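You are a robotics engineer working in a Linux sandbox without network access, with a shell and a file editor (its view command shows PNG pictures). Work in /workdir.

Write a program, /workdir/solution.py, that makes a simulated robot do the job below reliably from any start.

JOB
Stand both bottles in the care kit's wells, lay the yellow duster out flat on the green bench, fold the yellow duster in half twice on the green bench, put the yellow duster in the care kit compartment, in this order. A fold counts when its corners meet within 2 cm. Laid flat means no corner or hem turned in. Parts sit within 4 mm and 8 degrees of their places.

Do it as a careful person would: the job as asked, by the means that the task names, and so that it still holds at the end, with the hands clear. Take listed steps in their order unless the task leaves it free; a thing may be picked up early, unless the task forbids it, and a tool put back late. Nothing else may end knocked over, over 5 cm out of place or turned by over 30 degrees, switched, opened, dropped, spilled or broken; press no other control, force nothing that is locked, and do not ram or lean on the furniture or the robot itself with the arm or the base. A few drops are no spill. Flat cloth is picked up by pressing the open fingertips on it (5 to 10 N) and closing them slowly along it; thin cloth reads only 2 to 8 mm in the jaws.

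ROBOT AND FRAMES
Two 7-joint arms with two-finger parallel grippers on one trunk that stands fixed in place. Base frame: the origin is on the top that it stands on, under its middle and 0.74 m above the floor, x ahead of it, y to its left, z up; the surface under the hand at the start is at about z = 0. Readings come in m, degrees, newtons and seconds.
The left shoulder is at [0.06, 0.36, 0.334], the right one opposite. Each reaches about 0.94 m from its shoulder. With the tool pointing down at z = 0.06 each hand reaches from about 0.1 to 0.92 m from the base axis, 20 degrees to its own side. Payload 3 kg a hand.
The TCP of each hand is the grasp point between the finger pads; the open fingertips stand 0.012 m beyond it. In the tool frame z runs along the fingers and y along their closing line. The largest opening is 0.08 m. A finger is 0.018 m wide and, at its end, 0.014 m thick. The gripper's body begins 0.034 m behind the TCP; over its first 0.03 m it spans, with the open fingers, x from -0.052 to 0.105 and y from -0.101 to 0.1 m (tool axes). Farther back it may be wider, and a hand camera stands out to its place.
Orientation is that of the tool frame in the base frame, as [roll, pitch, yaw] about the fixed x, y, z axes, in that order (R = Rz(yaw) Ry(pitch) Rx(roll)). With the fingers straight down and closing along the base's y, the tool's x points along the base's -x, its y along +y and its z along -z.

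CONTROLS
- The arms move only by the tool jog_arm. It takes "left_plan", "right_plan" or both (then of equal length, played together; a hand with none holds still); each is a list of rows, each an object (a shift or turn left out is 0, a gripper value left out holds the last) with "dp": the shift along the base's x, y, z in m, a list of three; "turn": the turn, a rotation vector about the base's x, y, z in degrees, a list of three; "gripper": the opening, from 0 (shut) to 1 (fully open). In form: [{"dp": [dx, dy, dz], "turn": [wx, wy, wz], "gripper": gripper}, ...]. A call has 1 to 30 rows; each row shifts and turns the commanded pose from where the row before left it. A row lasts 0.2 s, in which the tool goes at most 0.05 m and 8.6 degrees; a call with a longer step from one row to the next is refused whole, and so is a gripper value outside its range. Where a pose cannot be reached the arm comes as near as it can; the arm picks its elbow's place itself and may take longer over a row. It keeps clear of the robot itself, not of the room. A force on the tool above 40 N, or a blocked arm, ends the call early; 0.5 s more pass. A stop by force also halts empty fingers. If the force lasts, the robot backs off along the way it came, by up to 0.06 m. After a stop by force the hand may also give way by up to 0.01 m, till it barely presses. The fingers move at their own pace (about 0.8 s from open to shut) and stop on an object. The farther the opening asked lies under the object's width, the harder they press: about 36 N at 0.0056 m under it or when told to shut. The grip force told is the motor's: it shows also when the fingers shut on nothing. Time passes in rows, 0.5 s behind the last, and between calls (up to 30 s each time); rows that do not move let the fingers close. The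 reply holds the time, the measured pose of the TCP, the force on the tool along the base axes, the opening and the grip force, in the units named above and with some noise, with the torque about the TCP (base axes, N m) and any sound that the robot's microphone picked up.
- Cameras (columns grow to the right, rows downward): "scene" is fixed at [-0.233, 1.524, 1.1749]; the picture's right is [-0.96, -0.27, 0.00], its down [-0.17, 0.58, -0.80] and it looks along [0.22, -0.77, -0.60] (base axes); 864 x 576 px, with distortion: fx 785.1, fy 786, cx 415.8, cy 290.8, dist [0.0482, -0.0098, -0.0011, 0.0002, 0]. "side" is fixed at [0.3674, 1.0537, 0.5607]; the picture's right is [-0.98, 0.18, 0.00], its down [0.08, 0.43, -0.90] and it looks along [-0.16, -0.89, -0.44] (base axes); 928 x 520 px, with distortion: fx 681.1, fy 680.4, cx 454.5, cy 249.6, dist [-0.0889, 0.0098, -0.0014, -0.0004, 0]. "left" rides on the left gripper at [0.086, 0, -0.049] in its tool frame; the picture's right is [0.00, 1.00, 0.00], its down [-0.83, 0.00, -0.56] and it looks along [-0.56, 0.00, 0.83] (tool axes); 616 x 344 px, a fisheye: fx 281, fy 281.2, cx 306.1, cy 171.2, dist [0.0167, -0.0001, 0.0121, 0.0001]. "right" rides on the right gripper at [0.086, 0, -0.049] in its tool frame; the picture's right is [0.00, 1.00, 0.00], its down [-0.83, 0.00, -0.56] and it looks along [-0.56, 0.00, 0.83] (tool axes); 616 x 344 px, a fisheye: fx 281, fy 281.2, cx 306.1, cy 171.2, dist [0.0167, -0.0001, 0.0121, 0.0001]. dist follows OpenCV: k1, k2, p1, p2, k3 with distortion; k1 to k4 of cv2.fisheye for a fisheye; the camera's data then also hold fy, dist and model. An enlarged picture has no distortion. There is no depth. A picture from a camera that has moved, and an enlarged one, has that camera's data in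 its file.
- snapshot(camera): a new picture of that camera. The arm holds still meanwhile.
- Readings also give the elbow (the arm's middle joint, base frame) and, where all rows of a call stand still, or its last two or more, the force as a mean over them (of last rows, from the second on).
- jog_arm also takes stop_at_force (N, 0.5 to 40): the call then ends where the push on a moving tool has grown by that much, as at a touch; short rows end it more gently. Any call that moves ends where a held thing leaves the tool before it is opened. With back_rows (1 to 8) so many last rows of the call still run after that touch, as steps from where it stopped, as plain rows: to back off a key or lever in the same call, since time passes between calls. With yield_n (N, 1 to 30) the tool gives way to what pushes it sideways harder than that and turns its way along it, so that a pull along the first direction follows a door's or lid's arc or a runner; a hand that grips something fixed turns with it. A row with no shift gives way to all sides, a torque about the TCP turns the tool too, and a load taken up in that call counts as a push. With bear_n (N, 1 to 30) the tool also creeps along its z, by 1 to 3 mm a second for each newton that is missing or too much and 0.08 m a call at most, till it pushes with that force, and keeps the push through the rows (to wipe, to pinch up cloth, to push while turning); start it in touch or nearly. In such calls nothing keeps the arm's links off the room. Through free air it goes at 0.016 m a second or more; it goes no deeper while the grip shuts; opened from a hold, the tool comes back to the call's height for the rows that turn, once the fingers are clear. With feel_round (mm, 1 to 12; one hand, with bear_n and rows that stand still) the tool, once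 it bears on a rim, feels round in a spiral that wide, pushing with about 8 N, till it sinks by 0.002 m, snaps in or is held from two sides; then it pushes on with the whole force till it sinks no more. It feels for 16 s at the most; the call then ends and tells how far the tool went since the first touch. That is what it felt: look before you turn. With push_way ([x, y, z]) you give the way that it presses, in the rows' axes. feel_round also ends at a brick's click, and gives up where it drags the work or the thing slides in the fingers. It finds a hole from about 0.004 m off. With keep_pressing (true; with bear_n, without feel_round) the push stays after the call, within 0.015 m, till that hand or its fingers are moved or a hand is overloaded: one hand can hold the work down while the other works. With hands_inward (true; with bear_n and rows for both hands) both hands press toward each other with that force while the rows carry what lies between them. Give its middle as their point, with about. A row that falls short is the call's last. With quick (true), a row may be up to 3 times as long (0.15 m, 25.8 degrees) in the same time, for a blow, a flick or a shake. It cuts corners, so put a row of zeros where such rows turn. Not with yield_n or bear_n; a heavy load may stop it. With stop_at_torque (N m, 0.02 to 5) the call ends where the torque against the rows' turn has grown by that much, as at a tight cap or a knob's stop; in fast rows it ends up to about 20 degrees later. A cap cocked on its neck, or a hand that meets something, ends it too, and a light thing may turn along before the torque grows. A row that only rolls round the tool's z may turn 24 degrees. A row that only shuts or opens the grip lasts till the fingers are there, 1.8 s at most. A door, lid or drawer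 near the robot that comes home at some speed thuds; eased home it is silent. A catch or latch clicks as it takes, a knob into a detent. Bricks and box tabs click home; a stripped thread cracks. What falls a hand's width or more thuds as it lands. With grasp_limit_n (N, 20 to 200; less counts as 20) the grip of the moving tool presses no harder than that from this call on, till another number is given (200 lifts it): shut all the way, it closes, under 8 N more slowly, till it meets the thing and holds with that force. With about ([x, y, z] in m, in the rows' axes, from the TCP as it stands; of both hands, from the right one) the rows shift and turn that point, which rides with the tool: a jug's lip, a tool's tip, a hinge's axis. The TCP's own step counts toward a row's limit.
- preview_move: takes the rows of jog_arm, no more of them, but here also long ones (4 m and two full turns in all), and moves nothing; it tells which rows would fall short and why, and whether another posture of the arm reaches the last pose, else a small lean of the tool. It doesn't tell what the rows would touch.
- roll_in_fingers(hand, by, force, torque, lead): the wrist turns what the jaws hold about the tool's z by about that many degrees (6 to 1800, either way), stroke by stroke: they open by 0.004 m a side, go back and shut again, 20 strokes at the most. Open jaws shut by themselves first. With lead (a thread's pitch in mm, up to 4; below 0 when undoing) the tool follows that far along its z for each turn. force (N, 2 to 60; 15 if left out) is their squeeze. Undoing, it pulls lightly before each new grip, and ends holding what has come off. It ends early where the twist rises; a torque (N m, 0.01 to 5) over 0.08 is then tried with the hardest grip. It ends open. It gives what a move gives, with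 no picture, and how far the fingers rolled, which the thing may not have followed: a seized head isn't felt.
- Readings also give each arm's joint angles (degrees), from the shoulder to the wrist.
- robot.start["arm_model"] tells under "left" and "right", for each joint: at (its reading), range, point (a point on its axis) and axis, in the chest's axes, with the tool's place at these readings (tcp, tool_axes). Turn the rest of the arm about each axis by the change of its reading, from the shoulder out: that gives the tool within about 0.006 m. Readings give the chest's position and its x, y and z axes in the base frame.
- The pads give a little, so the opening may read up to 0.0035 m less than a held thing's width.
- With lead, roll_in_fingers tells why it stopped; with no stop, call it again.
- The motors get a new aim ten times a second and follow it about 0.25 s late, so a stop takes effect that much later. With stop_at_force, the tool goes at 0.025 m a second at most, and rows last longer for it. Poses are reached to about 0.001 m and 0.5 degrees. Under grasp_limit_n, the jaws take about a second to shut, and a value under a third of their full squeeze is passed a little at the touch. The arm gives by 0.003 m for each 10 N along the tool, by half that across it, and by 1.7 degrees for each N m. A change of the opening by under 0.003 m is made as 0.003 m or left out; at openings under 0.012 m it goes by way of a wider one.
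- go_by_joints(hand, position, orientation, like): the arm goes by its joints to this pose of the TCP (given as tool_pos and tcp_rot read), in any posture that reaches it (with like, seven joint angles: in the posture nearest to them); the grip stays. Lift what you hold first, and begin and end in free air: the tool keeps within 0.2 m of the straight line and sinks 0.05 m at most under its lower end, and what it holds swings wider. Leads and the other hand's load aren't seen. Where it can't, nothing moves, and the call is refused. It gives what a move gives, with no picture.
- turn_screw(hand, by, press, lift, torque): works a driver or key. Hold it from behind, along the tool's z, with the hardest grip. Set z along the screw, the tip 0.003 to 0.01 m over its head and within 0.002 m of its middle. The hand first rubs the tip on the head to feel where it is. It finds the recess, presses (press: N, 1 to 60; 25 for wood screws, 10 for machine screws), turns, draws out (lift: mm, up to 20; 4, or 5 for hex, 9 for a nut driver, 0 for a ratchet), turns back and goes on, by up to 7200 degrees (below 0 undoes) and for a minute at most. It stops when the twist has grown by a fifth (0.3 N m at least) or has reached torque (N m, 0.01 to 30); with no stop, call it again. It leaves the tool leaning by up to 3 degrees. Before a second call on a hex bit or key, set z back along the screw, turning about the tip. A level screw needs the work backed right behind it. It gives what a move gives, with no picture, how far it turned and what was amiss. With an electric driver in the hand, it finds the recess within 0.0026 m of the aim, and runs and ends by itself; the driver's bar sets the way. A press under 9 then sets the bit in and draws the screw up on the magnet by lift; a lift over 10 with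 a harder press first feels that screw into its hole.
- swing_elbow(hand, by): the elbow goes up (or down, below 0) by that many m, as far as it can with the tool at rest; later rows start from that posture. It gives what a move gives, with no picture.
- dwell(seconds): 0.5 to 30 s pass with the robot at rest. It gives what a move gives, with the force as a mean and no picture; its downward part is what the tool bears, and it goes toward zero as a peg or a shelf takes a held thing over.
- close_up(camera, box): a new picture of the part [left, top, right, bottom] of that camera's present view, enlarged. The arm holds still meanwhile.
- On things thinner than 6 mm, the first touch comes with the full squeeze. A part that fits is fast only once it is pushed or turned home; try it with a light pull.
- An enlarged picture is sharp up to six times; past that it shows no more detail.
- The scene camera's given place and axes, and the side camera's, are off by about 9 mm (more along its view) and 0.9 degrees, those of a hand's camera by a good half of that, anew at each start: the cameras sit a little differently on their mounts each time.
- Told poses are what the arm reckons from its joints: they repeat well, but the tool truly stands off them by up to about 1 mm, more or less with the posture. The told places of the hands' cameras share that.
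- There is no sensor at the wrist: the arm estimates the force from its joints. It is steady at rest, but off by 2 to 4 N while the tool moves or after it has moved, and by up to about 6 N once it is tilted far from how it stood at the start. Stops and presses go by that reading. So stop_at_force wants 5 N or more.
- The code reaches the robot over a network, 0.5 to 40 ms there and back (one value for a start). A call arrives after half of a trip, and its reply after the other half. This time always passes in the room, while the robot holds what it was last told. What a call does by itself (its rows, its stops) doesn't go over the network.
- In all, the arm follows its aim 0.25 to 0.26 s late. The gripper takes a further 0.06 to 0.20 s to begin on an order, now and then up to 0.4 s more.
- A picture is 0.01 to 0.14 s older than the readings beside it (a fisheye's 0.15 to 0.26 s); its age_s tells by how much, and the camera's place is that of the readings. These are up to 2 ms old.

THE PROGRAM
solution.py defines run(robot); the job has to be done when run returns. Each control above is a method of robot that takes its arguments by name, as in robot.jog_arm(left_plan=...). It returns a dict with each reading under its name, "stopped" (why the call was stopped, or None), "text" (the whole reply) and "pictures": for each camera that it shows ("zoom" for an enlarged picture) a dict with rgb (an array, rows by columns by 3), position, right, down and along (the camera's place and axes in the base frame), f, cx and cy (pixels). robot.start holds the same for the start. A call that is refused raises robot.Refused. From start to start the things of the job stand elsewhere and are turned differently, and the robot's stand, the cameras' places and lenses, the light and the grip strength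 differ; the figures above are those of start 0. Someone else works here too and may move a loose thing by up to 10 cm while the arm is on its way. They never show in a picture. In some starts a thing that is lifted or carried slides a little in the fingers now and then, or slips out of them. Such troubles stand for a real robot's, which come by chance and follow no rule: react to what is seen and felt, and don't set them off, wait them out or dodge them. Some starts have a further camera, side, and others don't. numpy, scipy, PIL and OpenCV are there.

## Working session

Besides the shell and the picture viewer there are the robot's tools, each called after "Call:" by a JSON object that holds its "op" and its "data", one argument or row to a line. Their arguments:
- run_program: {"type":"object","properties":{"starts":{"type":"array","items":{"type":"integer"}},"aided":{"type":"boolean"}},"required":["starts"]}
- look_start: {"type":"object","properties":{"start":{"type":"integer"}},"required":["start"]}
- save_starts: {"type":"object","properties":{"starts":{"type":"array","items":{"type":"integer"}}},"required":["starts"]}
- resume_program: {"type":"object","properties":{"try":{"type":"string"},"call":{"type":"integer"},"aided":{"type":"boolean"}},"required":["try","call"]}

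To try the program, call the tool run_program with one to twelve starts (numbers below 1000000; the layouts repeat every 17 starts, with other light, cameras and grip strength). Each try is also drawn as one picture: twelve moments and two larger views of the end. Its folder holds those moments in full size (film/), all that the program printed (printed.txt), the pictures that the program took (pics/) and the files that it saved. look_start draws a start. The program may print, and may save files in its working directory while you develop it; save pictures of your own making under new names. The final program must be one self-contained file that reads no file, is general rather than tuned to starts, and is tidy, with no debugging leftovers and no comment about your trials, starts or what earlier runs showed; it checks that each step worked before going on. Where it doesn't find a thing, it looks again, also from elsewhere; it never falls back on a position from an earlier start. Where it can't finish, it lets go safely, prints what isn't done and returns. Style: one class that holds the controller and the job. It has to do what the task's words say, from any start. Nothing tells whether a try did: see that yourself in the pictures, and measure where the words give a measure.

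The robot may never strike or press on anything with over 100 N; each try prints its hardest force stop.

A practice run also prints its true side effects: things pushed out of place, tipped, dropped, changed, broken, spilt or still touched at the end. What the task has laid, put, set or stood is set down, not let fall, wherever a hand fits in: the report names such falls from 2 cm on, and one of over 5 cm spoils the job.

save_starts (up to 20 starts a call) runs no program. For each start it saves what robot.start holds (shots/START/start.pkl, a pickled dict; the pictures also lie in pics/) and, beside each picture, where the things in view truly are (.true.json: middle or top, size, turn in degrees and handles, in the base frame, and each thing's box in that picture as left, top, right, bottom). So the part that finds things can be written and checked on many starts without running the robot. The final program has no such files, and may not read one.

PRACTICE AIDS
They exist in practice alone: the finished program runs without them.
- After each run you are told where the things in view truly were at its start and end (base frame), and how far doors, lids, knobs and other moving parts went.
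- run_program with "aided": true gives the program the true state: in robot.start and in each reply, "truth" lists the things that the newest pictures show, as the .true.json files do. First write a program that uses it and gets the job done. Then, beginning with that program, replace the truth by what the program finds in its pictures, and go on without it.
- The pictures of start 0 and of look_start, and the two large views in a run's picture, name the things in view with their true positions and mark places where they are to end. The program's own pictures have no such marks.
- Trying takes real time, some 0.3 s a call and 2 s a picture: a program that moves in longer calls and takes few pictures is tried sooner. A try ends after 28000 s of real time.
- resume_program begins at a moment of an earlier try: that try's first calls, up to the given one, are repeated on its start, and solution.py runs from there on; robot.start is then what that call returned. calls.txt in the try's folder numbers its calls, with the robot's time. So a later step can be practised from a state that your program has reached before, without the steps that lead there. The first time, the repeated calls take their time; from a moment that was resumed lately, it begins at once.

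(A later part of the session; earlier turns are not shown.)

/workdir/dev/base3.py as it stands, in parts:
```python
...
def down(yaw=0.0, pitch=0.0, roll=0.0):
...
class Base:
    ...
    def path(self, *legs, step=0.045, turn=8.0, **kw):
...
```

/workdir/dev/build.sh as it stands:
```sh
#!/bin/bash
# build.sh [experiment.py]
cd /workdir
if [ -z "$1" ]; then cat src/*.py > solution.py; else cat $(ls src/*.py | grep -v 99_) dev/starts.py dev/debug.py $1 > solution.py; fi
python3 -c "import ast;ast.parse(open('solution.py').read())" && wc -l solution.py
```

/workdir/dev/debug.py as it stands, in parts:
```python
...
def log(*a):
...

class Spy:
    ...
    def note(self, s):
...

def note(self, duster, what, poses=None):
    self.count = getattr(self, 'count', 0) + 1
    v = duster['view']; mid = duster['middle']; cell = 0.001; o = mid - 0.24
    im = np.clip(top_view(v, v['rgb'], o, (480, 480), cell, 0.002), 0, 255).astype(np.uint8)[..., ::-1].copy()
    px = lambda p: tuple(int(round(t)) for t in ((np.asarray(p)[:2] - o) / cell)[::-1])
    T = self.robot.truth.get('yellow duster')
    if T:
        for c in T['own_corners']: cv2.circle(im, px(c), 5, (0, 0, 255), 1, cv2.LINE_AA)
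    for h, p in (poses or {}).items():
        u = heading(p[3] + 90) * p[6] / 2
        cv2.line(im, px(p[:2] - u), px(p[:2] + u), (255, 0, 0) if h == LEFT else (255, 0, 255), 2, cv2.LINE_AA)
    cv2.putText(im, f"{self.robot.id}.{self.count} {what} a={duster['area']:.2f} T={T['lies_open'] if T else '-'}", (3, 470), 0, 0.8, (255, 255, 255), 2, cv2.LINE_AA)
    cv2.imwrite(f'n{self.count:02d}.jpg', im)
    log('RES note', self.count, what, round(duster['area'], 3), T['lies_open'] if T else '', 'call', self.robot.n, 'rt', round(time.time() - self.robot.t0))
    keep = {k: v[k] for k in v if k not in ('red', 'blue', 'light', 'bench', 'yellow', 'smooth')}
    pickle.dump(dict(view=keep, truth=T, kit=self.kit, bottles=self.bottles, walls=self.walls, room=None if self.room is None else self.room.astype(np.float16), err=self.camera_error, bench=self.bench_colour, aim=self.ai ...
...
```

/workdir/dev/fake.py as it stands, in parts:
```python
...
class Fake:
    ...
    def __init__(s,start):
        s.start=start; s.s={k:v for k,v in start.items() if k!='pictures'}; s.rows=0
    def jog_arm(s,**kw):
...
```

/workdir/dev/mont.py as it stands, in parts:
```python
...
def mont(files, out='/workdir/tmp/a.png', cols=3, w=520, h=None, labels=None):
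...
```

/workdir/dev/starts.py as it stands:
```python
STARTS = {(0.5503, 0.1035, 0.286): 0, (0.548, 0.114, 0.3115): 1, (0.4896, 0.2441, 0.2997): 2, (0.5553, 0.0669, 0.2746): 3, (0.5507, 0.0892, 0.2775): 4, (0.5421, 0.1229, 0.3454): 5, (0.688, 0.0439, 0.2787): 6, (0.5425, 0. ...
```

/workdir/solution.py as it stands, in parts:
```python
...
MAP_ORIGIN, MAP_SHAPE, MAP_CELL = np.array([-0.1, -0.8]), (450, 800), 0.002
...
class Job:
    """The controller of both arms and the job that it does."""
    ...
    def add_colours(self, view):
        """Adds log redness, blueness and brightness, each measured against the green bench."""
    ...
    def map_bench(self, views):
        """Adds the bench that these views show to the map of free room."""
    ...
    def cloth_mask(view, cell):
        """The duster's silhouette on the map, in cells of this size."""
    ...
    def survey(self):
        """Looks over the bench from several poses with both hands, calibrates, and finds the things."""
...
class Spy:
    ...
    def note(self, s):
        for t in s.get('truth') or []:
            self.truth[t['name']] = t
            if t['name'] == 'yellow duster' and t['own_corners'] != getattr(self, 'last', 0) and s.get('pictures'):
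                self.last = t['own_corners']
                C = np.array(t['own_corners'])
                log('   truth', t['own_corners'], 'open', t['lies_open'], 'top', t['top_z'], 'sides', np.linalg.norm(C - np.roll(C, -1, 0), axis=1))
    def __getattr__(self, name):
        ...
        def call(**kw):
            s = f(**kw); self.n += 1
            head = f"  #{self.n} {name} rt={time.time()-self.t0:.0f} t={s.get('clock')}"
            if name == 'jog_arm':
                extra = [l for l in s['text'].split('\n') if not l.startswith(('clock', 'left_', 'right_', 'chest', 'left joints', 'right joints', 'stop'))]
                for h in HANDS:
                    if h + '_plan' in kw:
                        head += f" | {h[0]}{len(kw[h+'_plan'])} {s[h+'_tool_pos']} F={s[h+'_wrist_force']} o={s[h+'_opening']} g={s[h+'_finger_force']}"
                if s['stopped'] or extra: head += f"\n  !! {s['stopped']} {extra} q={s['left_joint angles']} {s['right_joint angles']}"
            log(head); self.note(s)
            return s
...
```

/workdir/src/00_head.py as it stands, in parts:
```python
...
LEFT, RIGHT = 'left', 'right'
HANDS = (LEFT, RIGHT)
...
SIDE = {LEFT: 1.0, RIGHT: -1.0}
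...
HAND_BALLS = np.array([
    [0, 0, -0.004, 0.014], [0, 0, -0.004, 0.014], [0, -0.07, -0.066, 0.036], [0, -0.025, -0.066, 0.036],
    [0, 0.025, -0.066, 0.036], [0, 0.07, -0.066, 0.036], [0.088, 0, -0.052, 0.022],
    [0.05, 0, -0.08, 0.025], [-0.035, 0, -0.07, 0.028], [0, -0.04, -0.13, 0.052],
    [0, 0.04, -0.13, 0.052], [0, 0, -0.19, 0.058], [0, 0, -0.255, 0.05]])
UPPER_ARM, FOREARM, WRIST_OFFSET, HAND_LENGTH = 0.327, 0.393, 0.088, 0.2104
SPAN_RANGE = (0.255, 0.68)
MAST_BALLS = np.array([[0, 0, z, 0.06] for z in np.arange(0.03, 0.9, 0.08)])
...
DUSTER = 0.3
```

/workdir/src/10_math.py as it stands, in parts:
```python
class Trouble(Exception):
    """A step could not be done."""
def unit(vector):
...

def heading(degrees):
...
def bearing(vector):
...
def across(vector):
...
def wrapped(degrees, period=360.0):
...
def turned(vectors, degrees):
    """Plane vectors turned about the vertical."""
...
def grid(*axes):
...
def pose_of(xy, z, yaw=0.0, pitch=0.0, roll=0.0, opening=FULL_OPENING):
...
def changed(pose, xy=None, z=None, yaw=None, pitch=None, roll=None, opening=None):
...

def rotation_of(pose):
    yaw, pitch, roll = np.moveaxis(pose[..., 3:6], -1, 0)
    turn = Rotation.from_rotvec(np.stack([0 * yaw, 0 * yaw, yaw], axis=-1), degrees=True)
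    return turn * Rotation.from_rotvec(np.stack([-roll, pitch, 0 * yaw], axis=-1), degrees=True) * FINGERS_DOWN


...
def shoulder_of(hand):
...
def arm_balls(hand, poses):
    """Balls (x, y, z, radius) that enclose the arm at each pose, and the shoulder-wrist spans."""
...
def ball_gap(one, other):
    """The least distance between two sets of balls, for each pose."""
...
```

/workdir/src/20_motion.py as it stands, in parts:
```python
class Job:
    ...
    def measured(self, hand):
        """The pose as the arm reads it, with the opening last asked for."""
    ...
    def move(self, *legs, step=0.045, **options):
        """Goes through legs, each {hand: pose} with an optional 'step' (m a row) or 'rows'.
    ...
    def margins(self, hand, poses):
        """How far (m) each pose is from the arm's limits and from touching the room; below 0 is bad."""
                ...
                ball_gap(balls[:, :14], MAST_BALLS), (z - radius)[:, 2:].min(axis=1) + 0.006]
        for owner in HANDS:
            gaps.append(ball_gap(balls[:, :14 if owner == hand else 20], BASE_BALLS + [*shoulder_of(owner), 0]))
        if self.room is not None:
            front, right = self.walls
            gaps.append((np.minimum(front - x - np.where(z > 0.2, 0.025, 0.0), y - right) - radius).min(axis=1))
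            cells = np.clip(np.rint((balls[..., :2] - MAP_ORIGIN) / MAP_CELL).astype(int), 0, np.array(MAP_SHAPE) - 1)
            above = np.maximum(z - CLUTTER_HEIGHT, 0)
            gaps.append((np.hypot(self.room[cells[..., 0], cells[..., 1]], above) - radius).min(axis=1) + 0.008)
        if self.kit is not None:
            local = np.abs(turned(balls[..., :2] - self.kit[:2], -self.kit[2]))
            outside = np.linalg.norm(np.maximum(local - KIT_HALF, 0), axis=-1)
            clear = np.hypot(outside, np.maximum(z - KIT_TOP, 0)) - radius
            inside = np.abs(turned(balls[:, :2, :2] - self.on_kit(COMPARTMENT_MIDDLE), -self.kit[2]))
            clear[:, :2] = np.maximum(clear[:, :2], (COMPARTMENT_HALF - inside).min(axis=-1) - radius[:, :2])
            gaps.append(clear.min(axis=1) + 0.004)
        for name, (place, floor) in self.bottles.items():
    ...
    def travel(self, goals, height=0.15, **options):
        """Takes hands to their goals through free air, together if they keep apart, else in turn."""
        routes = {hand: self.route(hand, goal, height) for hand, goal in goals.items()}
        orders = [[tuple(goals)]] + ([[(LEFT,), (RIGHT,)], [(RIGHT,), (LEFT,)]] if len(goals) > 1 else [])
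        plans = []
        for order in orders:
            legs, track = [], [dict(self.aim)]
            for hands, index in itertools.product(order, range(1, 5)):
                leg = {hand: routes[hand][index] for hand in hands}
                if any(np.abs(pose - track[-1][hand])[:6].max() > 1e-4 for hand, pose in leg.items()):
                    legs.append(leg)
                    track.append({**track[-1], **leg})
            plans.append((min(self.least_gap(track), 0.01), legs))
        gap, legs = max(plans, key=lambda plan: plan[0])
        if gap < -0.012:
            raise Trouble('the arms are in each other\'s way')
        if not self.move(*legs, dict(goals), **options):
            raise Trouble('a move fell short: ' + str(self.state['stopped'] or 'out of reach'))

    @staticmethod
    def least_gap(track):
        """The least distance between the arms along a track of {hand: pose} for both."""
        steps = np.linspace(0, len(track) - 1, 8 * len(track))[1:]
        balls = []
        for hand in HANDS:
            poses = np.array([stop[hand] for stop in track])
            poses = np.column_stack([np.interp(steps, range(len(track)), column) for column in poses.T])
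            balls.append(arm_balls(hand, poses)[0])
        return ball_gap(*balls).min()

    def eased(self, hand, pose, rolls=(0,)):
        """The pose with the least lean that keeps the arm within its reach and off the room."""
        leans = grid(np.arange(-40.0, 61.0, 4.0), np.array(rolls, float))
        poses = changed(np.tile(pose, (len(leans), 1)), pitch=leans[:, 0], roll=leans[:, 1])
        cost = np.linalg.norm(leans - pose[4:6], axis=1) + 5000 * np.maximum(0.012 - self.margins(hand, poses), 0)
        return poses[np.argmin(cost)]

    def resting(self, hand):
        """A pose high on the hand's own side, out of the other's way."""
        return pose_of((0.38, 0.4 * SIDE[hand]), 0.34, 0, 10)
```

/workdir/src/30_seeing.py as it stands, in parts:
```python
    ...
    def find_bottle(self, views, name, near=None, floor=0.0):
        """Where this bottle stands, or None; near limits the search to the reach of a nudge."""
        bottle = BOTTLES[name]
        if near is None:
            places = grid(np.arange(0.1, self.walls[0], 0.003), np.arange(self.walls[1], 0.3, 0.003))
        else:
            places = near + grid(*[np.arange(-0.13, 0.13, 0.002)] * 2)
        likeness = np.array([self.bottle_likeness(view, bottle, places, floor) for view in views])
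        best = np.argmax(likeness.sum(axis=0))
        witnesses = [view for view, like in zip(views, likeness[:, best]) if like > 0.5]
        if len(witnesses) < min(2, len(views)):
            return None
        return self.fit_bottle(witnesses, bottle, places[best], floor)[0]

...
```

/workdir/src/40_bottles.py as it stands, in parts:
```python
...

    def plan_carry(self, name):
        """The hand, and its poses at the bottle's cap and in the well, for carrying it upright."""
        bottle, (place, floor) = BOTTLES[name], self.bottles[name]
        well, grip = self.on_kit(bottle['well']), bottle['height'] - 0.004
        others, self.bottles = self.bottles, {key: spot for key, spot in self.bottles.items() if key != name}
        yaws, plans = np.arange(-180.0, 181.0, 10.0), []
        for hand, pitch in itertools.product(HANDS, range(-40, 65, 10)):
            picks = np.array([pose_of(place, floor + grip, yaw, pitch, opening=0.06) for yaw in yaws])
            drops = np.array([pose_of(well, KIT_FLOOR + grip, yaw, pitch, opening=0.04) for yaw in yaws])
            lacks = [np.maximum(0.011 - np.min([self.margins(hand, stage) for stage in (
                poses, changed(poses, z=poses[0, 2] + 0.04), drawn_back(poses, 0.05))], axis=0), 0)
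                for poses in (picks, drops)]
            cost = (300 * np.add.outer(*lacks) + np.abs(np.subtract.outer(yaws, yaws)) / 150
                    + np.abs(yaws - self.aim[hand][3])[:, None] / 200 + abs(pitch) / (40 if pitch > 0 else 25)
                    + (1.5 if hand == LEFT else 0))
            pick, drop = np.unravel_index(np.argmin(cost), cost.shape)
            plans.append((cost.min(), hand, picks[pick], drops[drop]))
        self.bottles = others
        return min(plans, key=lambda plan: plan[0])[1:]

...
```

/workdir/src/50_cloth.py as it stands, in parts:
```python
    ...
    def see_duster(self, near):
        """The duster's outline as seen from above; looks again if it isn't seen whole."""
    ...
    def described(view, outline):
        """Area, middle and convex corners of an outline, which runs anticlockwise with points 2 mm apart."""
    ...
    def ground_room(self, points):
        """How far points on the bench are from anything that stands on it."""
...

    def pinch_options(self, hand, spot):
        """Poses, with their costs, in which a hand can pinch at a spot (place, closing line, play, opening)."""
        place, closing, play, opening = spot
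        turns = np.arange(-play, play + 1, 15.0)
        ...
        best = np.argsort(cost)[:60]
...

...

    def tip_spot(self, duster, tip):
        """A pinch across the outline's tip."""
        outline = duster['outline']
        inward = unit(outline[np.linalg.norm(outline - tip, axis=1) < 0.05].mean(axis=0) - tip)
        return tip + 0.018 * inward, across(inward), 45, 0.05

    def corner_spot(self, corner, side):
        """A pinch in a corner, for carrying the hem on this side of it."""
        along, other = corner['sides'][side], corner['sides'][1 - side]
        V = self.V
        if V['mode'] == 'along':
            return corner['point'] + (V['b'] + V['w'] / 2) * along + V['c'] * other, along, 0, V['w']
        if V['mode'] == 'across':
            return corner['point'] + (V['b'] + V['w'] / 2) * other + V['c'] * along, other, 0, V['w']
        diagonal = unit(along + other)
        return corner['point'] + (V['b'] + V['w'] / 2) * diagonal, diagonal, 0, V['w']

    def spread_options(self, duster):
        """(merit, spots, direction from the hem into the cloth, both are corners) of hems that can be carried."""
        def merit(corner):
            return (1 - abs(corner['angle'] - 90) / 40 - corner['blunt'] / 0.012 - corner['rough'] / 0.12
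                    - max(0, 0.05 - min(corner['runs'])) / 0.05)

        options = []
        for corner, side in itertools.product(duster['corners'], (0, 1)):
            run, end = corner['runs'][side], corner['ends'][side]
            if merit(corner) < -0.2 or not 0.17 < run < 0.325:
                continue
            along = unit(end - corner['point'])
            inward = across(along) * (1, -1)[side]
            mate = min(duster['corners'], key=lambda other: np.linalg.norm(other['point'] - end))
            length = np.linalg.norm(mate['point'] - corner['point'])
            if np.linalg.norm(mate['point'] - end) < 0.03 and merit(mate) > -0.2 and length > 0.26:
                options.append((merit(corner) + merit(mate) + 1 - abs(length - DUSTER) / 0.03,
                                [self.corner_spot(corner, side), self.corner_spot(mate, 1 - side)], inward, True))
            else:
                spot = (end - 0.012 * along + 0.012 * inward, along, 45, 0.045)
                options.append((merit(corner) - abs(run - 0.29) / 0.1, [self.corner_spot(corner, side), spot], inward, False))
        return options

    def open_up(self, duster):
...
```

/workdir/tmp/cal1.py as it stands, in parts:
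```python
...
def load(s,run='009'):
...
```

```bash
cd /workdir; python3 - <<'E'
import re
p='src/00_head.py'; s=open(p).read()
s=s.replace("SPAN_RANGE = (0.255, 0.68)","SPAN_RANGE = (0.245, 0.68)\nELBOW = len(HAND_BALLS) + 5\nLEANS = np.array(list(itertools.product((-20.0, -10.0, 0.0, 10.0, 20.0, 32.0, 45.0), (-18.0, 0.0, 18.0))))")
open(p,'w').write(s)

p='src/20_motion.py'; s=open(p).read()
s=s.replace("above) - radius).min(axis=1) + 0.008)","above) - radius).min(axis=1))")
a=s.index("    def eased(self"); b=s.index("    def resting(self")
s=s[:a]+'''    def lean_options(self, hand, track):
        """Each pose of a track in all leans, and what each costs; on the bench both fingertips stay level."""
        poses = changed(np.repeat(track[:, None], len(LEANS), axis=1), pitch=LEANS[:, 0], roll=LEANS[:, 1])
        costs = np.where(track[:, 2:3] < 0.03, (LEANS[:, 0] / 20) ** 2 + 100 * np.abs(LEANS[:, 1]),
                         np.sum((LEANS / 60) ** 2, axis=1))
        balls = arm_balls(hand, poses.reshape(-1, 7))[0]
        outward = track[:, :2] - shoulder_of(hand)[:2]
        outward = np.repeat(outward / np.linalg.norm(outward, axis=1, keepdims=True), len(LEANS), axis=0)
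        cramped = np.maximum(-0.13 - np.sum((balls[:, ELBOW, :2] - shoulder_of(hand)[:2]) * outward, axis=1), 0)
        lack = np.maximum(0.01 - self.margins(hand, poses.reshape(-1, 7)), 0)
        return poses, costs + (1000 * lack + 15 * cramped).reshape(costs.shape), balls.reshape(*costs.shape, -1, 4)

    def best_leans(self, options):
        """The cost and {hand: track} of the leans that suit both arms; a hand without options rests."""
        options = dict(options)
        count = len(next(iter(options.values()))[0])
        for hand in set(HANDS) - set(options):
            rest = self.resting(hand)
            options[hand] = [np.tile(part, (count,) + (1,) * part.ndim) for part in (
                rest[None], np.zeros(1), arm_balls(hand, rest)[0])]
        (left, left_costs, left_balls), (right, right_costs, right_balls) = (options[hand] for hand in HANDS)
        gap = ball_gap(left_balls[:, :, None], right_balls[:, None])
        costs = (left_costs[:, :, None] + right_costs[:, None] + 600 * np.maximum(0.015 - gap, 0)).reshape(count, -1)
        first, second = np.unravel_index(costs.argmin(axis=1), gap.shape[1:])
        return costs.min(axis=1).sum(), {LEFT: left[range(count), first], RIGHT: right[range(count), second]}

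    def leaned(self, tracks):
        """The legs along {hand: track}, with leans that keep the arms within reach and off everything."""
        leaned = self.best_leans({hand: self.lean_options(hand, np.array(track)) for hand, track in tracks.items()})[1]
        return [dict(zip(tracks, poses)) for poses in zip(*(leaned[hand] for hand in tracks))]

    def plan_tracks(self, ways):
        """Picks one of the ways, and hands, yaws and leans for it.

        A way is (cost, tracks, plays): one or two tracks of upright poses, and by how many degrees the yaw of
        each may differ. Returns the cost, the way's index, and the legs, whose hands come in the tracks' order.
        """
        candidates = []
        for index, (cost, tracks, plays) in enumerate(ways):
            options = [{hand: [] for hand in HANDS} for _ in tracks]
            for (number, track), hand in itertools.product(enumerate(tracks), HANDS):
                for flip, play in itertools.product(range(-360, 361, 180), {-plays[number], 0, plays[number]}):
                    yaws = track[:, 3] + flip + play
                    if np.abs(yaws).max() < 200:
                        option = self.lean_options(hand, changed(track, yaw=yaws))
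                        crossing = np.maximum(-SIDE[hand] * track[:, 1], 0).mean()
                        options[number][hand].append((abs(play) / 60 + np.abs(yaws).mean() / 200 + 4 * crossing, option))
            for hands in itertools.permutations(HANDS, len(tracks)):
                for choice in itertools.product(*(option[hand] for option, hand in zip(options, hands))):
                    extra = cost + sum(part[0] for part in choice)
                    bound = extra + sum(part[1][1].min(axis=1).sum() for part in choice)
                    candidates.append((bound, extra, index, {hand: part[1] for hand, part in zip(hands, choice)}))
        best = (np.inf, None, None)
        for bound, extra, index, options in sorted(candidates, key=lambda candidate: candidate[0])[:16]:
            if bound < best[0]:
                cost, tracks = self.best_leans(options)
                if cost + extra < best[0]:
                    best = cost + extra, index, [dict(zip(options, poses)) for poses in zip(*map(tracks.get, options))]
        return best

    def raise_elbows(self):
        """Brings an elbow that has drifted aside back over its arm."""
        for hand in HANDS:
            elbow = arm_balls(hand, self.aim[hand])[0][0, ELBOW, :3]
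            if np.linalg.norm(elbow - self.state[hand + '_elbow']) > 0.07:
                before = (self.state[hand + '_elbow'], self.state[hand + '_joint angles'])
                try:
                    self.state = self.robot.swing_elbow(hand=hand, by=0.2)
                except self.robot.Refused as refusal:
                    log('RES refused', refusal)
                log('RES elbow', hand, elbow, before, '->', self.state[hand + '_elbow'], self.state[hand + '_joint angles'])

'''+s[b:]
s=s.replace('''            raise Trouble('a move fell short: ' + str(self.state['stopped'] or 'out of reach'))
''','''            raise Trouble('a move fell short: ' + str(self.state['stopped'] or 'out of reach'))
        self.raise_elbows()
''')
open(p,'w').write(s)

p='src/30_seeing.py'; s=open(p).read()
s=s.replace("np.arange(self.walls[1], 0.3, 0.003))","np.arange(self.walls[1], 0.15, 0.003))")
open(p,'w').write(s)

p='src/40_bottles.py'; s=open(p).read()
s=s.replace("plan_carry","plan_bottle")
open(p,'w').write(s)

p='src/50_cloth.py'; s=open(p).read()
a=s.index("    def pinch_options(self"); b=s.index("    def tip_spot(self")
s=s[:a]+'''    @staticmethod
    def touch_height(pose):
        """The TCP's height when the fingertips touch the bare bench."""
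        return 0.012 * np.cos(np.radians(pose[4])) + 0.007 * abs(np.sin(np.radians(pose[4])))

    def holds_cloth(self, hand):
        return self.aim[hand][6] == 0 and self.state[hand + '_opening'] > 0.0008

    def hover(self, poses):
        """Brings hands to these poses; a hand without one goes to rest."""
        self.travel({hand: poses.get(hand, self.resting(hand)) for hand in HANDS}, 0.13)

    def pinch(self, poses, clear):
        """Presses the open fingertips on the cloth and closes them. Returns whether all hands hold it."""
        def at(height):
            return {hand: changed(pose, z=self.touch_height(pose) + height) for hand, pose in poses.items()}

        self.move(at(clear))
        for hand in poses:
            self.move({hand: at(0.005)[hand], 'step': 0.005}, {hand: at(-0.001)[hand], 'step': 0.002}, stop_at_force=8)
        log('touch', {h: round(self.aim[h][2] - self.touch_height(poses[h]), 4) for h in poses})
        pressed = {hand: changed(pose, z=self.measured(hand)[2] - 0.0025) for hand, pose in poses.items()}
        self.move(pressed)
        for _ in range(3):
            if self.move({hand: changed(pose, opening=0.0) for hand, pose in pressed.items()}, {'rows': 1}):
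                break
            pressed = {hand: changed(pose, z=pose[2] + 0.001) for hand, pose in pressed.items()}
        self.move({hand: changed(self.aim[hand], z=0.035, opening=0.0) for hand in poses}, step=0.012)
        log('RES pinch', {h: (self.state[h + '_opening'], self.state[h + '_finger_force'], poses[h][[0, 1, 3, 4, 6]]) for h in poses})
        return all(self.holds_cloth(hand) for hand in poses)

    def drop_cloth(self):
        """Lowers whatever cloth is held to the bench, opens the jaws and lifts the hands."""
        hands = [hand for hand in HANDS if self.aim[hand][6] == 0]
        low, high = self.leaned({hand: [changed(self.aim[hand], z=z) for z in (0.024, 0.1)] for hand in hands})
        self.move(low, *({hand: changed(pose, opening=0.04) for hand, pose in leg.items()} for leg in (low, high)))

    def place_for(self, size, wish):
        """The middle of a free patch of bench of this size (along x and y), close to the wished one."""
        middles = grid(np.arange(0.3, 0.5, 0.01), np.arange(-0.1, 0.3, 0.01))
        patch = grid(*(np.linspace(-length / 2, length / 2, 12) for length in size))
        room = self.ground_room(middles[:, None] + patch).min(axis=1)
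        return middles[np.argmin(np.linalg.norm(middles - wish, axis=1) + 5 * np.maximum(0.06 - room, 0))]

    def hang_out(self, spot):
        """Lifts the duster by one spot and trails it out along y, which brings a corner to its far end."""
        pose, play = spot
        middle = self.place_for((0.16, 0.46), (0.42, 0.2))
        ways = []
        for way in (1, -1):
            begin, end = middle - [0, 0.23 * way], middle + [0, 0.23 * way]
            stops = [(pose[:2], 0.014), (pose[:2], 0.1), ((pose[:2] + begin) / 2, 0.34), (begin, 0.44)]
            stops += [(begin + (end - begin) * share, z) for share, z in ((0.15, 0.4), (0.45, 0.28), (0.8, 0.11), (1, 0.024))]
            ways.append((0, [np.array([changed(pose, xy=xy, z=z) for xy, z in stops])], [play]))
        cost, index, legs = self.plan_tracks(ways)
        self.note('hang', legs[0], cost)
        self.hover(legs[1])
        if self.pinch(legs[0], 0.03):
            self.move(*shut(legs[1:]))
            self.trailing = ways[index][1][0][3, :2]
        self.drop_cloth()
        return middle

    def lay_way(self, poses, direction, turn, apart):
        """Two tracks that lift the duster at these poses, turn it, and lay it down in a direction."""
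        centre, half = (poses[0][:2] + poses[1][:2]) / 2, (poses[0][:2] - poses[1][:2]) / 2
        depth = DUSTER if apart < 0.33 else 0.25
        middle = self.place_for(np.abs(direction) * depth + np.abs(across(direction)) * (apart + 0.04), (0.4, 0.05))
        begin, end, top = middle - direction * (depth / 2 + 0.02), middle + direction * (depth / 2 - 0.01), depth + 0.035
        stops = [(centre + (begin - centre) * share, z, share, np.linalg.norm(half))
                 for share, z in ((0, 0.014), (0, 0.1), (0.33, 0.24), (0.66, top), (1, top))]
        stops += [(begin + (end - begin) * share, z, 1, apart / 2)
                  for share, z in ((0.12, top - 0.045), (0.5, top * 0.5), (0.85, 0.07), (1, 0.02))]
        return [np.array([changed(pose, xy=xy + side * reach * turned(unit(half), turn * share), z=z, yaw=pose[3] + turn * share)
                          for xy, z, share, reach in stops]) for side, pose in zip((1, -1), poses)]

    def plan_spread(self, spots, inward, known):
        """The cost, legs and direction of the best way to lay the duster down from two spots."""
        poses, plays = zip(*spots)
        line = poses[0][:2] - poses[1][:2]
        apart = np.linalg.norm(line) if known else min(np.linalg.norm(line) + 0.05, 0.39)
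        ways, directions = [], []
        for angle, side in itertools.product(range(0, 360, 90), (1, -1)):
            turn = wrapped(angle + 90 * side - bearing(line))
            if abs(turn) < 120 and (inward is None or turned(inward, turn) @ heading(angle) < 0):
                ways.append((abs(turn) / 90, self.lay_way(poses, heading(angle), turn, apart), plays))
                directions.append(heading(angle))
        cost, index, legs = self.plan_tracks(ways)
        return cost, legs, directions[index]

    def spread(self, legs, direction, known):
        """Lifts the duster by two spots, stretches it between the hands and lays it down."""
        self.hover(legs[1])
        if not self.pinch(legs[0], 0.015) or not self.move(*shut(legs[1:5])):
            return self.drop_cloth()
        self.raise_elbows()
        lay = shut(legs[5:])
        if not known:
            line = self.aim[LEFT][:2] - self.aim[RIGHT][:2]
            wider = unit(line) * min(0.05, (0.41 - np.linalg.norm(line)) / 2)
            self.move({hand: changed(self.aim[hand], xy=self.aim[hand][:2] + SIDE[hand] * wider) for hand in HANDS},
                      step=0.003, stop_at_force=6)
            apart = np.linalg.norm(self.aim[LEFT][:2] - self.aim[RIGHT][:2]) - 0.004
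            log('RES stretch', round(np.linalg.norm(line), 3), round(apart, 3))
            lay = self.leaned({hand: [changed(leg[hand], xy=(leg[LEFT][:2] + leg[RIGHT][:2] + SIDE[hand] * apart * unit(line)) / 2)
                                      for leg in lay] for hand in HANDS})
        if not self.move(*lay, step=0.035):
            return self.drop_cloth()
        low = {hand: changed(pose, z=self.touch_height(pose) + 0.005) for hand, pose in lay[-1].items()}
        opened = {hand: changed(pose, opening=0.03) for hand, pose in low.items()}
        self.move({**low, 'step': 0.003}, opened, {hand: changed(pose, z=0.08) for hand, pose in opened.items()})

'''+'''    def tip_spot(self, duster, tip):
        """A pinch across a tip of the outline: its pose, and by how much its yaw may differ."""
        outline = duster['outline']
        inward = unit(outline[np.linalg.norm(outline - tip, axis=1) < 0.05].mean(axis=0) - tip)
        return pose_of(tip + 0.018 * inward, 0.014, bearing(inward), opening=0.05), 35

    def corner_spot(self, corner, side):
        """A pinch in a corner, for carrying the hem on this side of it."""
        along, other = corner['sides'][side], corner['sides'][1 - side]
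        w, b = 0.04, 0.008
        return pose_of(corner['point'] + (b + w / 2) * other + 0.009 * along, 0.014, bearing(other) - 90, opening=w), 0

    def spread_options(self, duster):
        """(merit, spots, direction from the hem into the cloth, both are corners) of hems that can be carried."""
        def merit(corner):
            return (1 - abs(corner['angle'] - 90) / 40 - corner['blunt'] / 0.012 - corner['rough'] / 0.08
                    - max(0, 0.05 - min(corner['runs'])) / 0.05)

        options = []
        outline = duster['outline']
        for corner, side in itertools.product(duster['corners'], (0, 1)):
            if merit(corner) < 0 or corner['runs'][side] < 0.1:
                continue
            along = unit(corner['ends'][side] - corner['point'])
            inward = across(along) * (1, -1)[side]
            offsets = outline - corner['point']
            reach = np.where(np.abs(offsets @ inward) < 0.025 + 0.12 * offsets @ along, offsets @ along, 0)
            end, length = outline[np.argmax(reach)], reach.max()
            if not 0.22 < length < 0.33:
                continue
            mate = min(duster['corners'], key=lambda other: np.linalg.norm(other['point'] - end))
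            if np.linalg.norm(mate['point'] - end) < 0.03 and merit(mate) > 0 and length > 0.275:
                options.append((merit(corner) + merit(mate) + 1 - abs(length - DUSTER) / 0.03,
                                [self.corner_spot(corner, side), self.corner_spot(mate, 1 - side)], inward, True))
            else:
                options.append((merit(corner) - abs(length - 0.29) / 0.1,
                                [self.corner_spot(corner, side), self.tip_spot(duster, end)], inward, False))
        return options

    def open_up(self, duster):
        """One move toward a flat duster. Returns where it then lies."""
        self.duster = duster
        options = sorted(self.spread_options(duster), key=lambda option: -option[0])[:3]
        outline = duster['outline'][::2]
        apart = np.linalg.norm(outline[:, None] - outline, axis=2)
        tips = [self.tip_spot(duster, outline[index]) for index in np.unravel_index(np.argmax(apart), apart.shape)]
        if apart.max() > 0.3:
            options.append((-1, tips, None, False))
        for merit, spots, inward, known in options:
            cost, legs, direction = self.plan_spread(spots, inward, known)
            log('  option', round(merit, 2), round(cost, 2), known, direction)
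            if cost < 14:
                self.note('corners' if known else 'tips' if inward is None else 'hem', legs[0], cost)
                self.spread(legs, direction, known)
                return np.mean([pose[:2] for pose in legs[6].values()], axis=0)
        if self.trailing is not None:
            return self.hang_out(min(tips, key=lambda spot: np.linalg.norm(spot[0][:2] - self.trailing)))
        return self.hang_out(max(tips, key=lambda spot: spot[0][1]))
'''
open(p,'w').write(s)

p='src/10_math.py'; s=open(p).read()
s=s.replace('''def rotation_of(pose):''','''def shut(legs):
    return [{hand: changed(pose, opening=0.0) for hand, pose in leg.items()} for leg in legs]


def rotation_of(pose):''')
open(p,'w').write(s)

p='dev/debug.py'; s=open(p).read()
s=s.replace("def note(self, duster, what, poses=None):\n","def note(self, what, poses=None, cost=0):\n    duster = self.duster\n")
s=s.replace("log('RES note', self.count, what,","log('RES note', self.count, what, round(cost, 1),")
open(p,'w').write(s)
E
cat tmp/off1.py
```

```text
from cal1 import *
from fake import Fake
import json,glob,solution
ims=[]
for run,s,pic in (('004',13,'011'),('004',13,'023'),('004',13,'035'),('004',0,'020'),('006',13,'063'),('004',5,'037')):
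    j0,views,truth=load(0); zs=j0.calibrate([v for v in views if v.get('model')!='fisheye'])
    j=Job(Spy(Fake(Rb.start))); j.bench_colour=j0.bench_colour; j.kit=j0.find_kit(zs); j.map_bench(zs); j.V=VARIANTS[0]; j.trailing=None
    f=f'../runs/{run}_start{s}/pics/{pic}_zoom'; v=json.load(open(f+'.json')); v['rgb']=cv2.imread(f+'.png')[...,::-1].copy(); v['hand']='left'
    v=j.placed(v,np.zeros(6)); j.bench_colour={}; j.add_colours(v)
    m=j.cloth_mask(v,0.001); o=max(cv2.findContours(m,cv2.RETR_EXTERNAL,cv2.CHAIN_APPROX_NONE)[0],key=len); o=MAP_ORIGIN+0.001*o[:,0,::-1]
    d=j.described(v,o); t=time.time()
    for c in d['corners']: print('   ',c['point'],round(c['angle']),round(c['blunt'],4),np.round(c['runs'],3),round(c['rough'],3))
    print(j.open_up(d),j.state['clock'],round(time.time()-t,1)); ims.append(cv2.imread('n01.jpg'))
mont(ims,cols=6,w=260)
```

```bash
cd /workdir; python3 - <<'E'
p='src/50_cloth.py'; s=open(p).read()
s=s.replace("def lay_way(self, poses, direction, turn, apart):","def lay_way(self, poses, direction, turn, apart, depth):")
s=s.replace("        depth = DUSTER if apart < 0.33 else 0.25\n","")
s=s.replace("apart = np.linalg.norm(line) if known else min(np.linalg.norm(line) + 0.05, 0.39)","widest, depth = (0.39, 0.25) if inward is None else (0.28, DUSTER)\n        apart = np.linalg.norm(line) if known else max(min(np.linalg.norm(line) + 0.05, widest), np.linalg.norm(line))")
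s=s.replace("self.lay_way(poses, heading(angle), turn, apart)","self.lay_way(poses, heading(angle), turn, apart, depth)")
open(p,'w').write(s)
E
cat > dev/e_pinch.py <<'E'

import random
def trial(j, d, corner, rng):
    P = dict(mode=rng.choice(['along', 'diag']), w=rng.choice([0.018, 0.026, 0.038]), b=rng.choice([0.003, 0.007, 0.012]),
             press=rng.choice([0.0015, 0.003, 'bear']), close=rng.choice(['direct', 'limit', 'asym']), rel=rng.choice(['plain', 'back', 'unpinch']))
    side = rng.choice([0, 1]); w, b = P['w'], P['b']
    u, o = corner['sides'][side], corner['sides'][1 - side]
    if P['mode'] == 'diag':
        u = unit(u + o); b += 0.003; g = corner['point'] + (b + w / 2) * u
    else:
        g = corner['point'] + (b + w / 2) * u + 0.009 * o
    pose = pose_of(g, 0.014, bearing(u) - 90, opening=w)
    cost, _, legs = j.plan_tracks([(0, [np.array([pose, changed(pose, z=0.07)])], [0])])
    if cost > 6: return False
    (h, pose), = legs[0].items()
    j.note('trial', legs[0], cost)
    j.hover(legs[1])
    z0 = j.touch_height(pose)
    j.move({h: changed(pose, z=z0 + 0.008)}, {h: changed(pose, z=z0 + 0.004), 'step': 0.004}, {'rows': 1})
    f0, t0 = np.array(j.state[h + '_wrist_force']), np.array(j.state[h + '_torque'])
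    opts = {}
    if P['press'] == 'bear':
        j.move({h: j.aim[h], 'rows': 5}, bear_n=8)
        zc = j.aim[h][2] - 0.0024
        opts['bear_n'] = 8
    else:
        zc = z0 + 0.002 - P['press']
        j.move({h: changed(pose, z=zc)}, step=0.0015)
    m = j.measured(h); f1, t1 = np.array(j.state[h + '_wrist_force']) - f0, np.array(j.state[h + '_torque']) - t0
    tilt = rotation_of(m).apply([0, 0, 1])[:2] @ u     # >0: fingers point inward, so the inner finger is higher
    lever = np.cross([*u, 0], [0, 0, 1]) @ t1 / max(f1[2], 1)
    a = j.aim[h]; c0 = j.state['clock']
    if P['close'] == 'asym':
        ok = j.move(*({h: changed(a, xy=a[:2] + u * w / 2 * k, opening=w * (1 - k) if w * (1 - k) > 0.0125 else 0.0)} for k in (0.25, 0.5, 0.75, 1)), {'rows': 2}, grasp_limit_n=200, **opts)
    else:
        ok = j.move({h: changed(a, opening=0.0)}, {'rows': 2}, grasp_limit_n=60 if P['close'] == 'limit' else 200, **opts)
    o1, g1, dt = j.state[h + '_opening'], j.state[h + '_finger_force'], j.state['clock'] - c0
    if not ok: j.move({h: changed(j.aim[h], opening=0.0)}, {'rows': 2})
    z = j.robot.close_up(camera=h, box=[246, 210, 366, 330])['pictures']['zoom']['rgb']
    a = j.aim[h]
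    j.move({h: changed(a, xy=a[:2] + 0.015 * u, z=0.06, opening=0.0)}, step=0.02)
    o2, g2 = j.state[h + '_opening'], j.state[h + '_finger_force']
    held = o2 > 0.0008
    im = cv2.resize(z[..., ::-1], (300, 300), interpolation=cv2.INTER_AREA)
    cv2.putText(im, f"{j.robot.id}.{j.count} {P['mode']} w{w*1000:.0f} b{P['b']*1000:.0f} {P['press']} {P['close']}", (3, 272), 0, 0.5, (255, 255, 255), 1, cv2.LINE_AA)
    cv2.putText(im, f"{'HELD' if held else 'FAIL'} {o2} {P['rel']}", (3, 292), 0, 0.55, (255, 255, 255) if held else (0, 0, 255), 2, cv2.LINE_AA)
    cv2.imwrite(f'j{j.count:02d}.jpg', im)
    a = changed(a, opening=0.0)
    if held:
        if P['rel'] == 'plain':
            low = changed(a, z=z0 + 0.005)
        else:
            low = changed(a, xy=g - u * w / 2 * (P['rel'] == 'back') + u * (w / 2 - 0.004) * (P['rel'] == 'unpinch'), z=z0 + (0.005 if P['rel'] == 'back' else 0.0005))
        j.move({h: changed(low, xy=low[:2] - 0.008 * u * (P['rel'] == 'unpinch'), z=z0 + 0.014), 'step': 0.02}, {h: low, 'step': 0.003})
        if P['rel'] == 'unpinch':
            wide = w + 0.008
            j.move(*({h: changed(low, xy=low[:2] - u * wide / 2 * k, opening=max(wide * k, 0.013))} for k in (0.33, 0.66, 1)), {'rows': 2})
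        else:
            j.move({h: changed(low, opening=0.036)})
    j.move({h: changed(j.aim[h], z=0.08, opening=0.04)})
    log('TRIAL', repr(dict(P, id=j.robot.id, n=j.count, h=h, yaw=round(float(pose[3])), pitch=float(pose[4]), z=round(float(m[2] - z0), 4), zc=round(float(zc - z0), 4), F=round(float(f1[2]), 1), tilt=round(float(np.degrees(tilt)), 2),
        lever=round(float(lever), 3), ok=bool(ok), o1=o1, g1=g1, dt=round(dt, 1), o2=o2, g2=g2, held=bool(held), corner=corner['point'].round(4).tolist(), u=u.round(3).tolist())))
    j.last_hand = h
    return True

def run(robot):
    j = Job(Spy(robot)); j.trailing = None; j.last_hand = LEFT
    rng = random.Random(j.robot.id + 100)
    j.survey()
    near = np.array([0.36, 0.28]); moves = 0; count = 0
    while time.time() - j.robot.t0 < 1300:
        try:
            d = j.duster = j.see_duster(near); near = d['middle']
            j.map_bench([d['view']])
            C = np.array(j.robot.truth['yellow duster']['own_corners'])
            clean = []
            for c in d['corners']:
                dist = np.linalg.norm(C[:, :2] - c['point'], axis=1); k = np.argsort(dist)
                if dist[k[0]] < 0.007 and C[k[0], 2] < 0.003 and dist[k[1]] > 0.05 and 70 < c['angle'] < 110 and c['rough'] < 0.05 and min(c['runs']) > 0.05:
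                    clean.append(c)
            rng.shuffle(clean)
            if moves >= 2 and count < (4 if d['area'] < 0.9 else 10) and any(trial(j, d, c, rng) for c in clean):
                count += 1
                continue
            near = j.open_up(d); moves += 1; count = 0
        except Trouble as t:
            log('RES trouble', t)
            j.drop_cloth() if any(j.aim[h][6] == 0 for h in HANDS) else j.move({h: changed(j.aim[h], z=max(j.aim[h][2], 0.2)) for h in HANDS})
            j.raise_elbows()
    j.note('end')
E
cat > tmp/off.py <<'E'
import sys,os,pickle,glob,time,numpy as np,cv2
os.chdir('/workdir/tmp'); sys.path[:0]=['/workdir','/workdir/dev']
import solution; from solution import *
from fake import Fake
from mont import mont
def loadn(f):
    d=pickle.load(open(f,'rb')); sid=int(f.split('start')[1].split('/')[0])
    st=pickle.load(open(f'/workdir/shots/{sid if sid<20 else 0}/start.pkl','rb'))
    j=Job(Spy(Fake(st))); j.trailing=None
    j.kit,j.bottles,j.walls,j.room,j.camera_error,j.bench_colour=d['kit'],d['bottles'],d['walls'],d['room'].astype(np.float32),d['err'],d['bench']
    j.robot.truth['yellow duster']=d['truth']
    v=d['view']; j.add_colours(v); v['smooth'][v['hidden'],3]=0
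    m=j.cloth_mask(v,0.001); o=max(cv2.findContours(m,cv2.RETR_EXTERNAL,cv2.CHAIN_APPROX_NONE)[0],key=len); o=MAP_ORIGIN+0.001*o[:,0,::-1]
    j.duster=j.described(v,o)
    j.aim={h:j.resting(h) for h in HANDS}
    for h in HANDS:
        j.robot.r.s[h+'_tool_pos']=j.aim[h][:3].tolist(); j.robot.r.s[h+'_tcp_rot']=rotation_of(j.aim[h]).as_euler('xyz',degrees=True).tolist()
    j.raise_elbows=lambda:None
    return j,j.duster,d
E
cat > tmp/off2.py <<'E'
from off import *
solution.log=lambda *a:print(*a) if not str(a[0]).startswith(('  #','touch','RES pinch','RES str','   truth')) else None
ims=[]
for f in ['1/n01','1/n02','2/n03','2/n04','4/n03','5/n01','9/n02','9/n04','14/n04','14/n06','15/n02','15/n06']:
    j,d,_=loadn(f'/workdir/runs/011_start{f}.pkl'); t=time.time()
    print(f); j.open_up(d); print('   time',round(time.time()-t,1),j.state['clock']); ims.append(cv2.imread('n01.jpg'))
mont(ims,cols=6,w=280)
E
dev/build.sh dev/e_pinch.py; python3 tmp/off2.py
```

```text
1243 solution.py
1/n01
RES note 1 hang 4.5 0.189 0.18 call 0 rt 1
   time 0.2 18.5
1/n02
  option 1.1 7.3 True [0. 1.]
RES note 1 corners 7.3 0.408 0.38 call 0 rt 1
   time 0.5 19.000000000000004
2/n03
  option -1 1.38 False [1. 0.]
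RES note 1 tips 1.4 0.262 0.26 call 0 rt 1
   time 1.0 21.099999999999998
2/n04
  option 0.43 0.98 False [0. 1.]
RES note 1 hem 1.0 0.453 0.43 call 0 rt 1
   time 0.4 21.5
4/n03
  option 0.57 1.51 False [0. 1.]
RES note 1 hem 1.5 0.561 0.52 call 0 rt 1
   time 0.4 21.700000000000003
5/n01
RES note 1 hang 3.2 0.156 0.15 call 0 rt 0
   time 0.2 15.600000000000001
9/n02
  option -1 1.5 False [1. 0.]
RES note 1 tips 1.5 0.437 0.41 call 0 rt 1
   time 0.9 21.099999999999998
9/n04
  option 0.22 0.56 False [0. 1.]
RES note 1 hem 0.6 0.874 0.8 call 0 rt 1
   time 0.5 21.5
14/n04
  option 0.58 1.48 False [-0. -1.]
RES note 1 hem 1.5 0.632 0.56 call 0 rt 1
   time 0.4 21.5
14/n06
  option 0.42 3.11 False [-1.  0.]
RES note 1 hem 3.1 0.905 0.82 call 0 rt 1
   time 0.7 21.900000000000002
15/n02
  option -0.06 3.13 False [1. 0.]
RES note 1 hem 3.1 0.529 0.49 call 0 rt 1
   time 0.5 22.7
15/n06
  option 0.25 1.26 False [0. 1.]
RES note 1 hem 1.3 0.783 0.72 call 0 rt 1
   time 0.5 22.099999999999998
```

View /workdir/tmp/a.png

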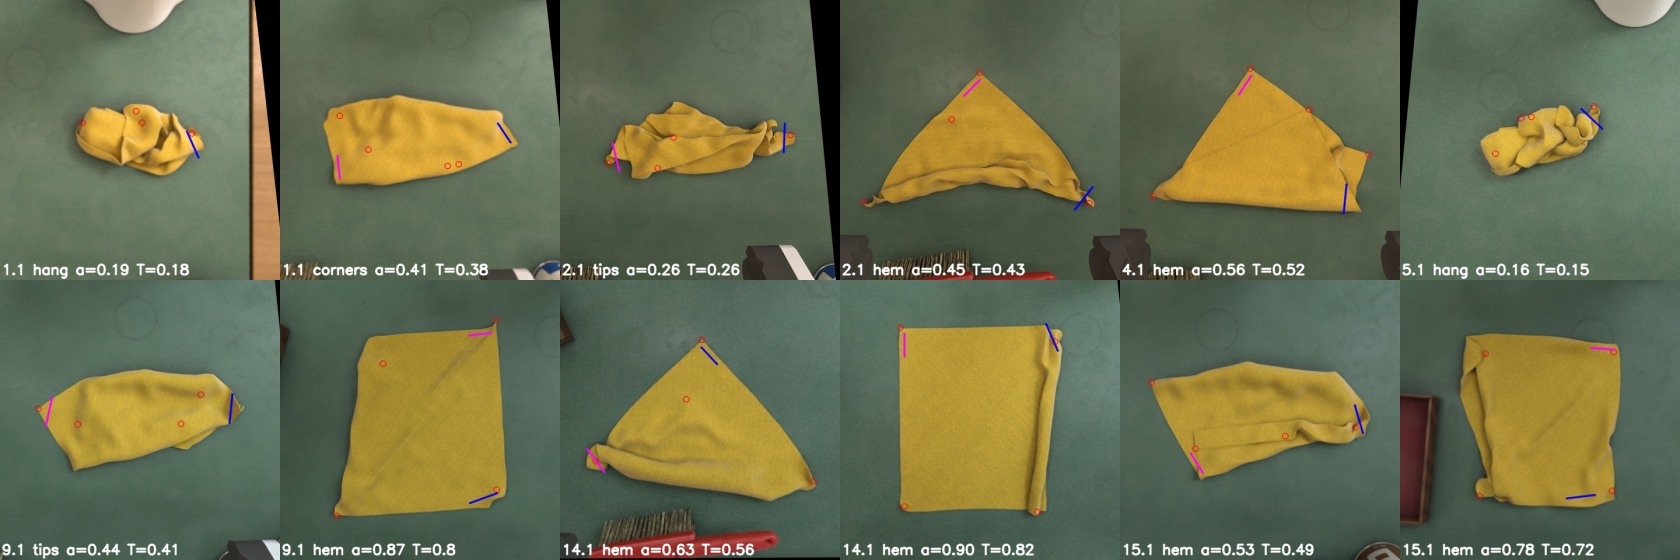

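```bash
cd /workdir; python3 - <<'E'
p='dev/e_pinch.py'; s=open(p).read()
s=s.replace("""                    clean.append(c)
""","""                    clean.append(c)
                c['rough'] = 1 if dist[k[0]] > 0.016 or moves < 2 else min(c['rough'], 0.03)
""")
open(p,'w').write(s)
E
dev/build.sh dev/e_pinch.py
```

```text
1244 solution.py
```

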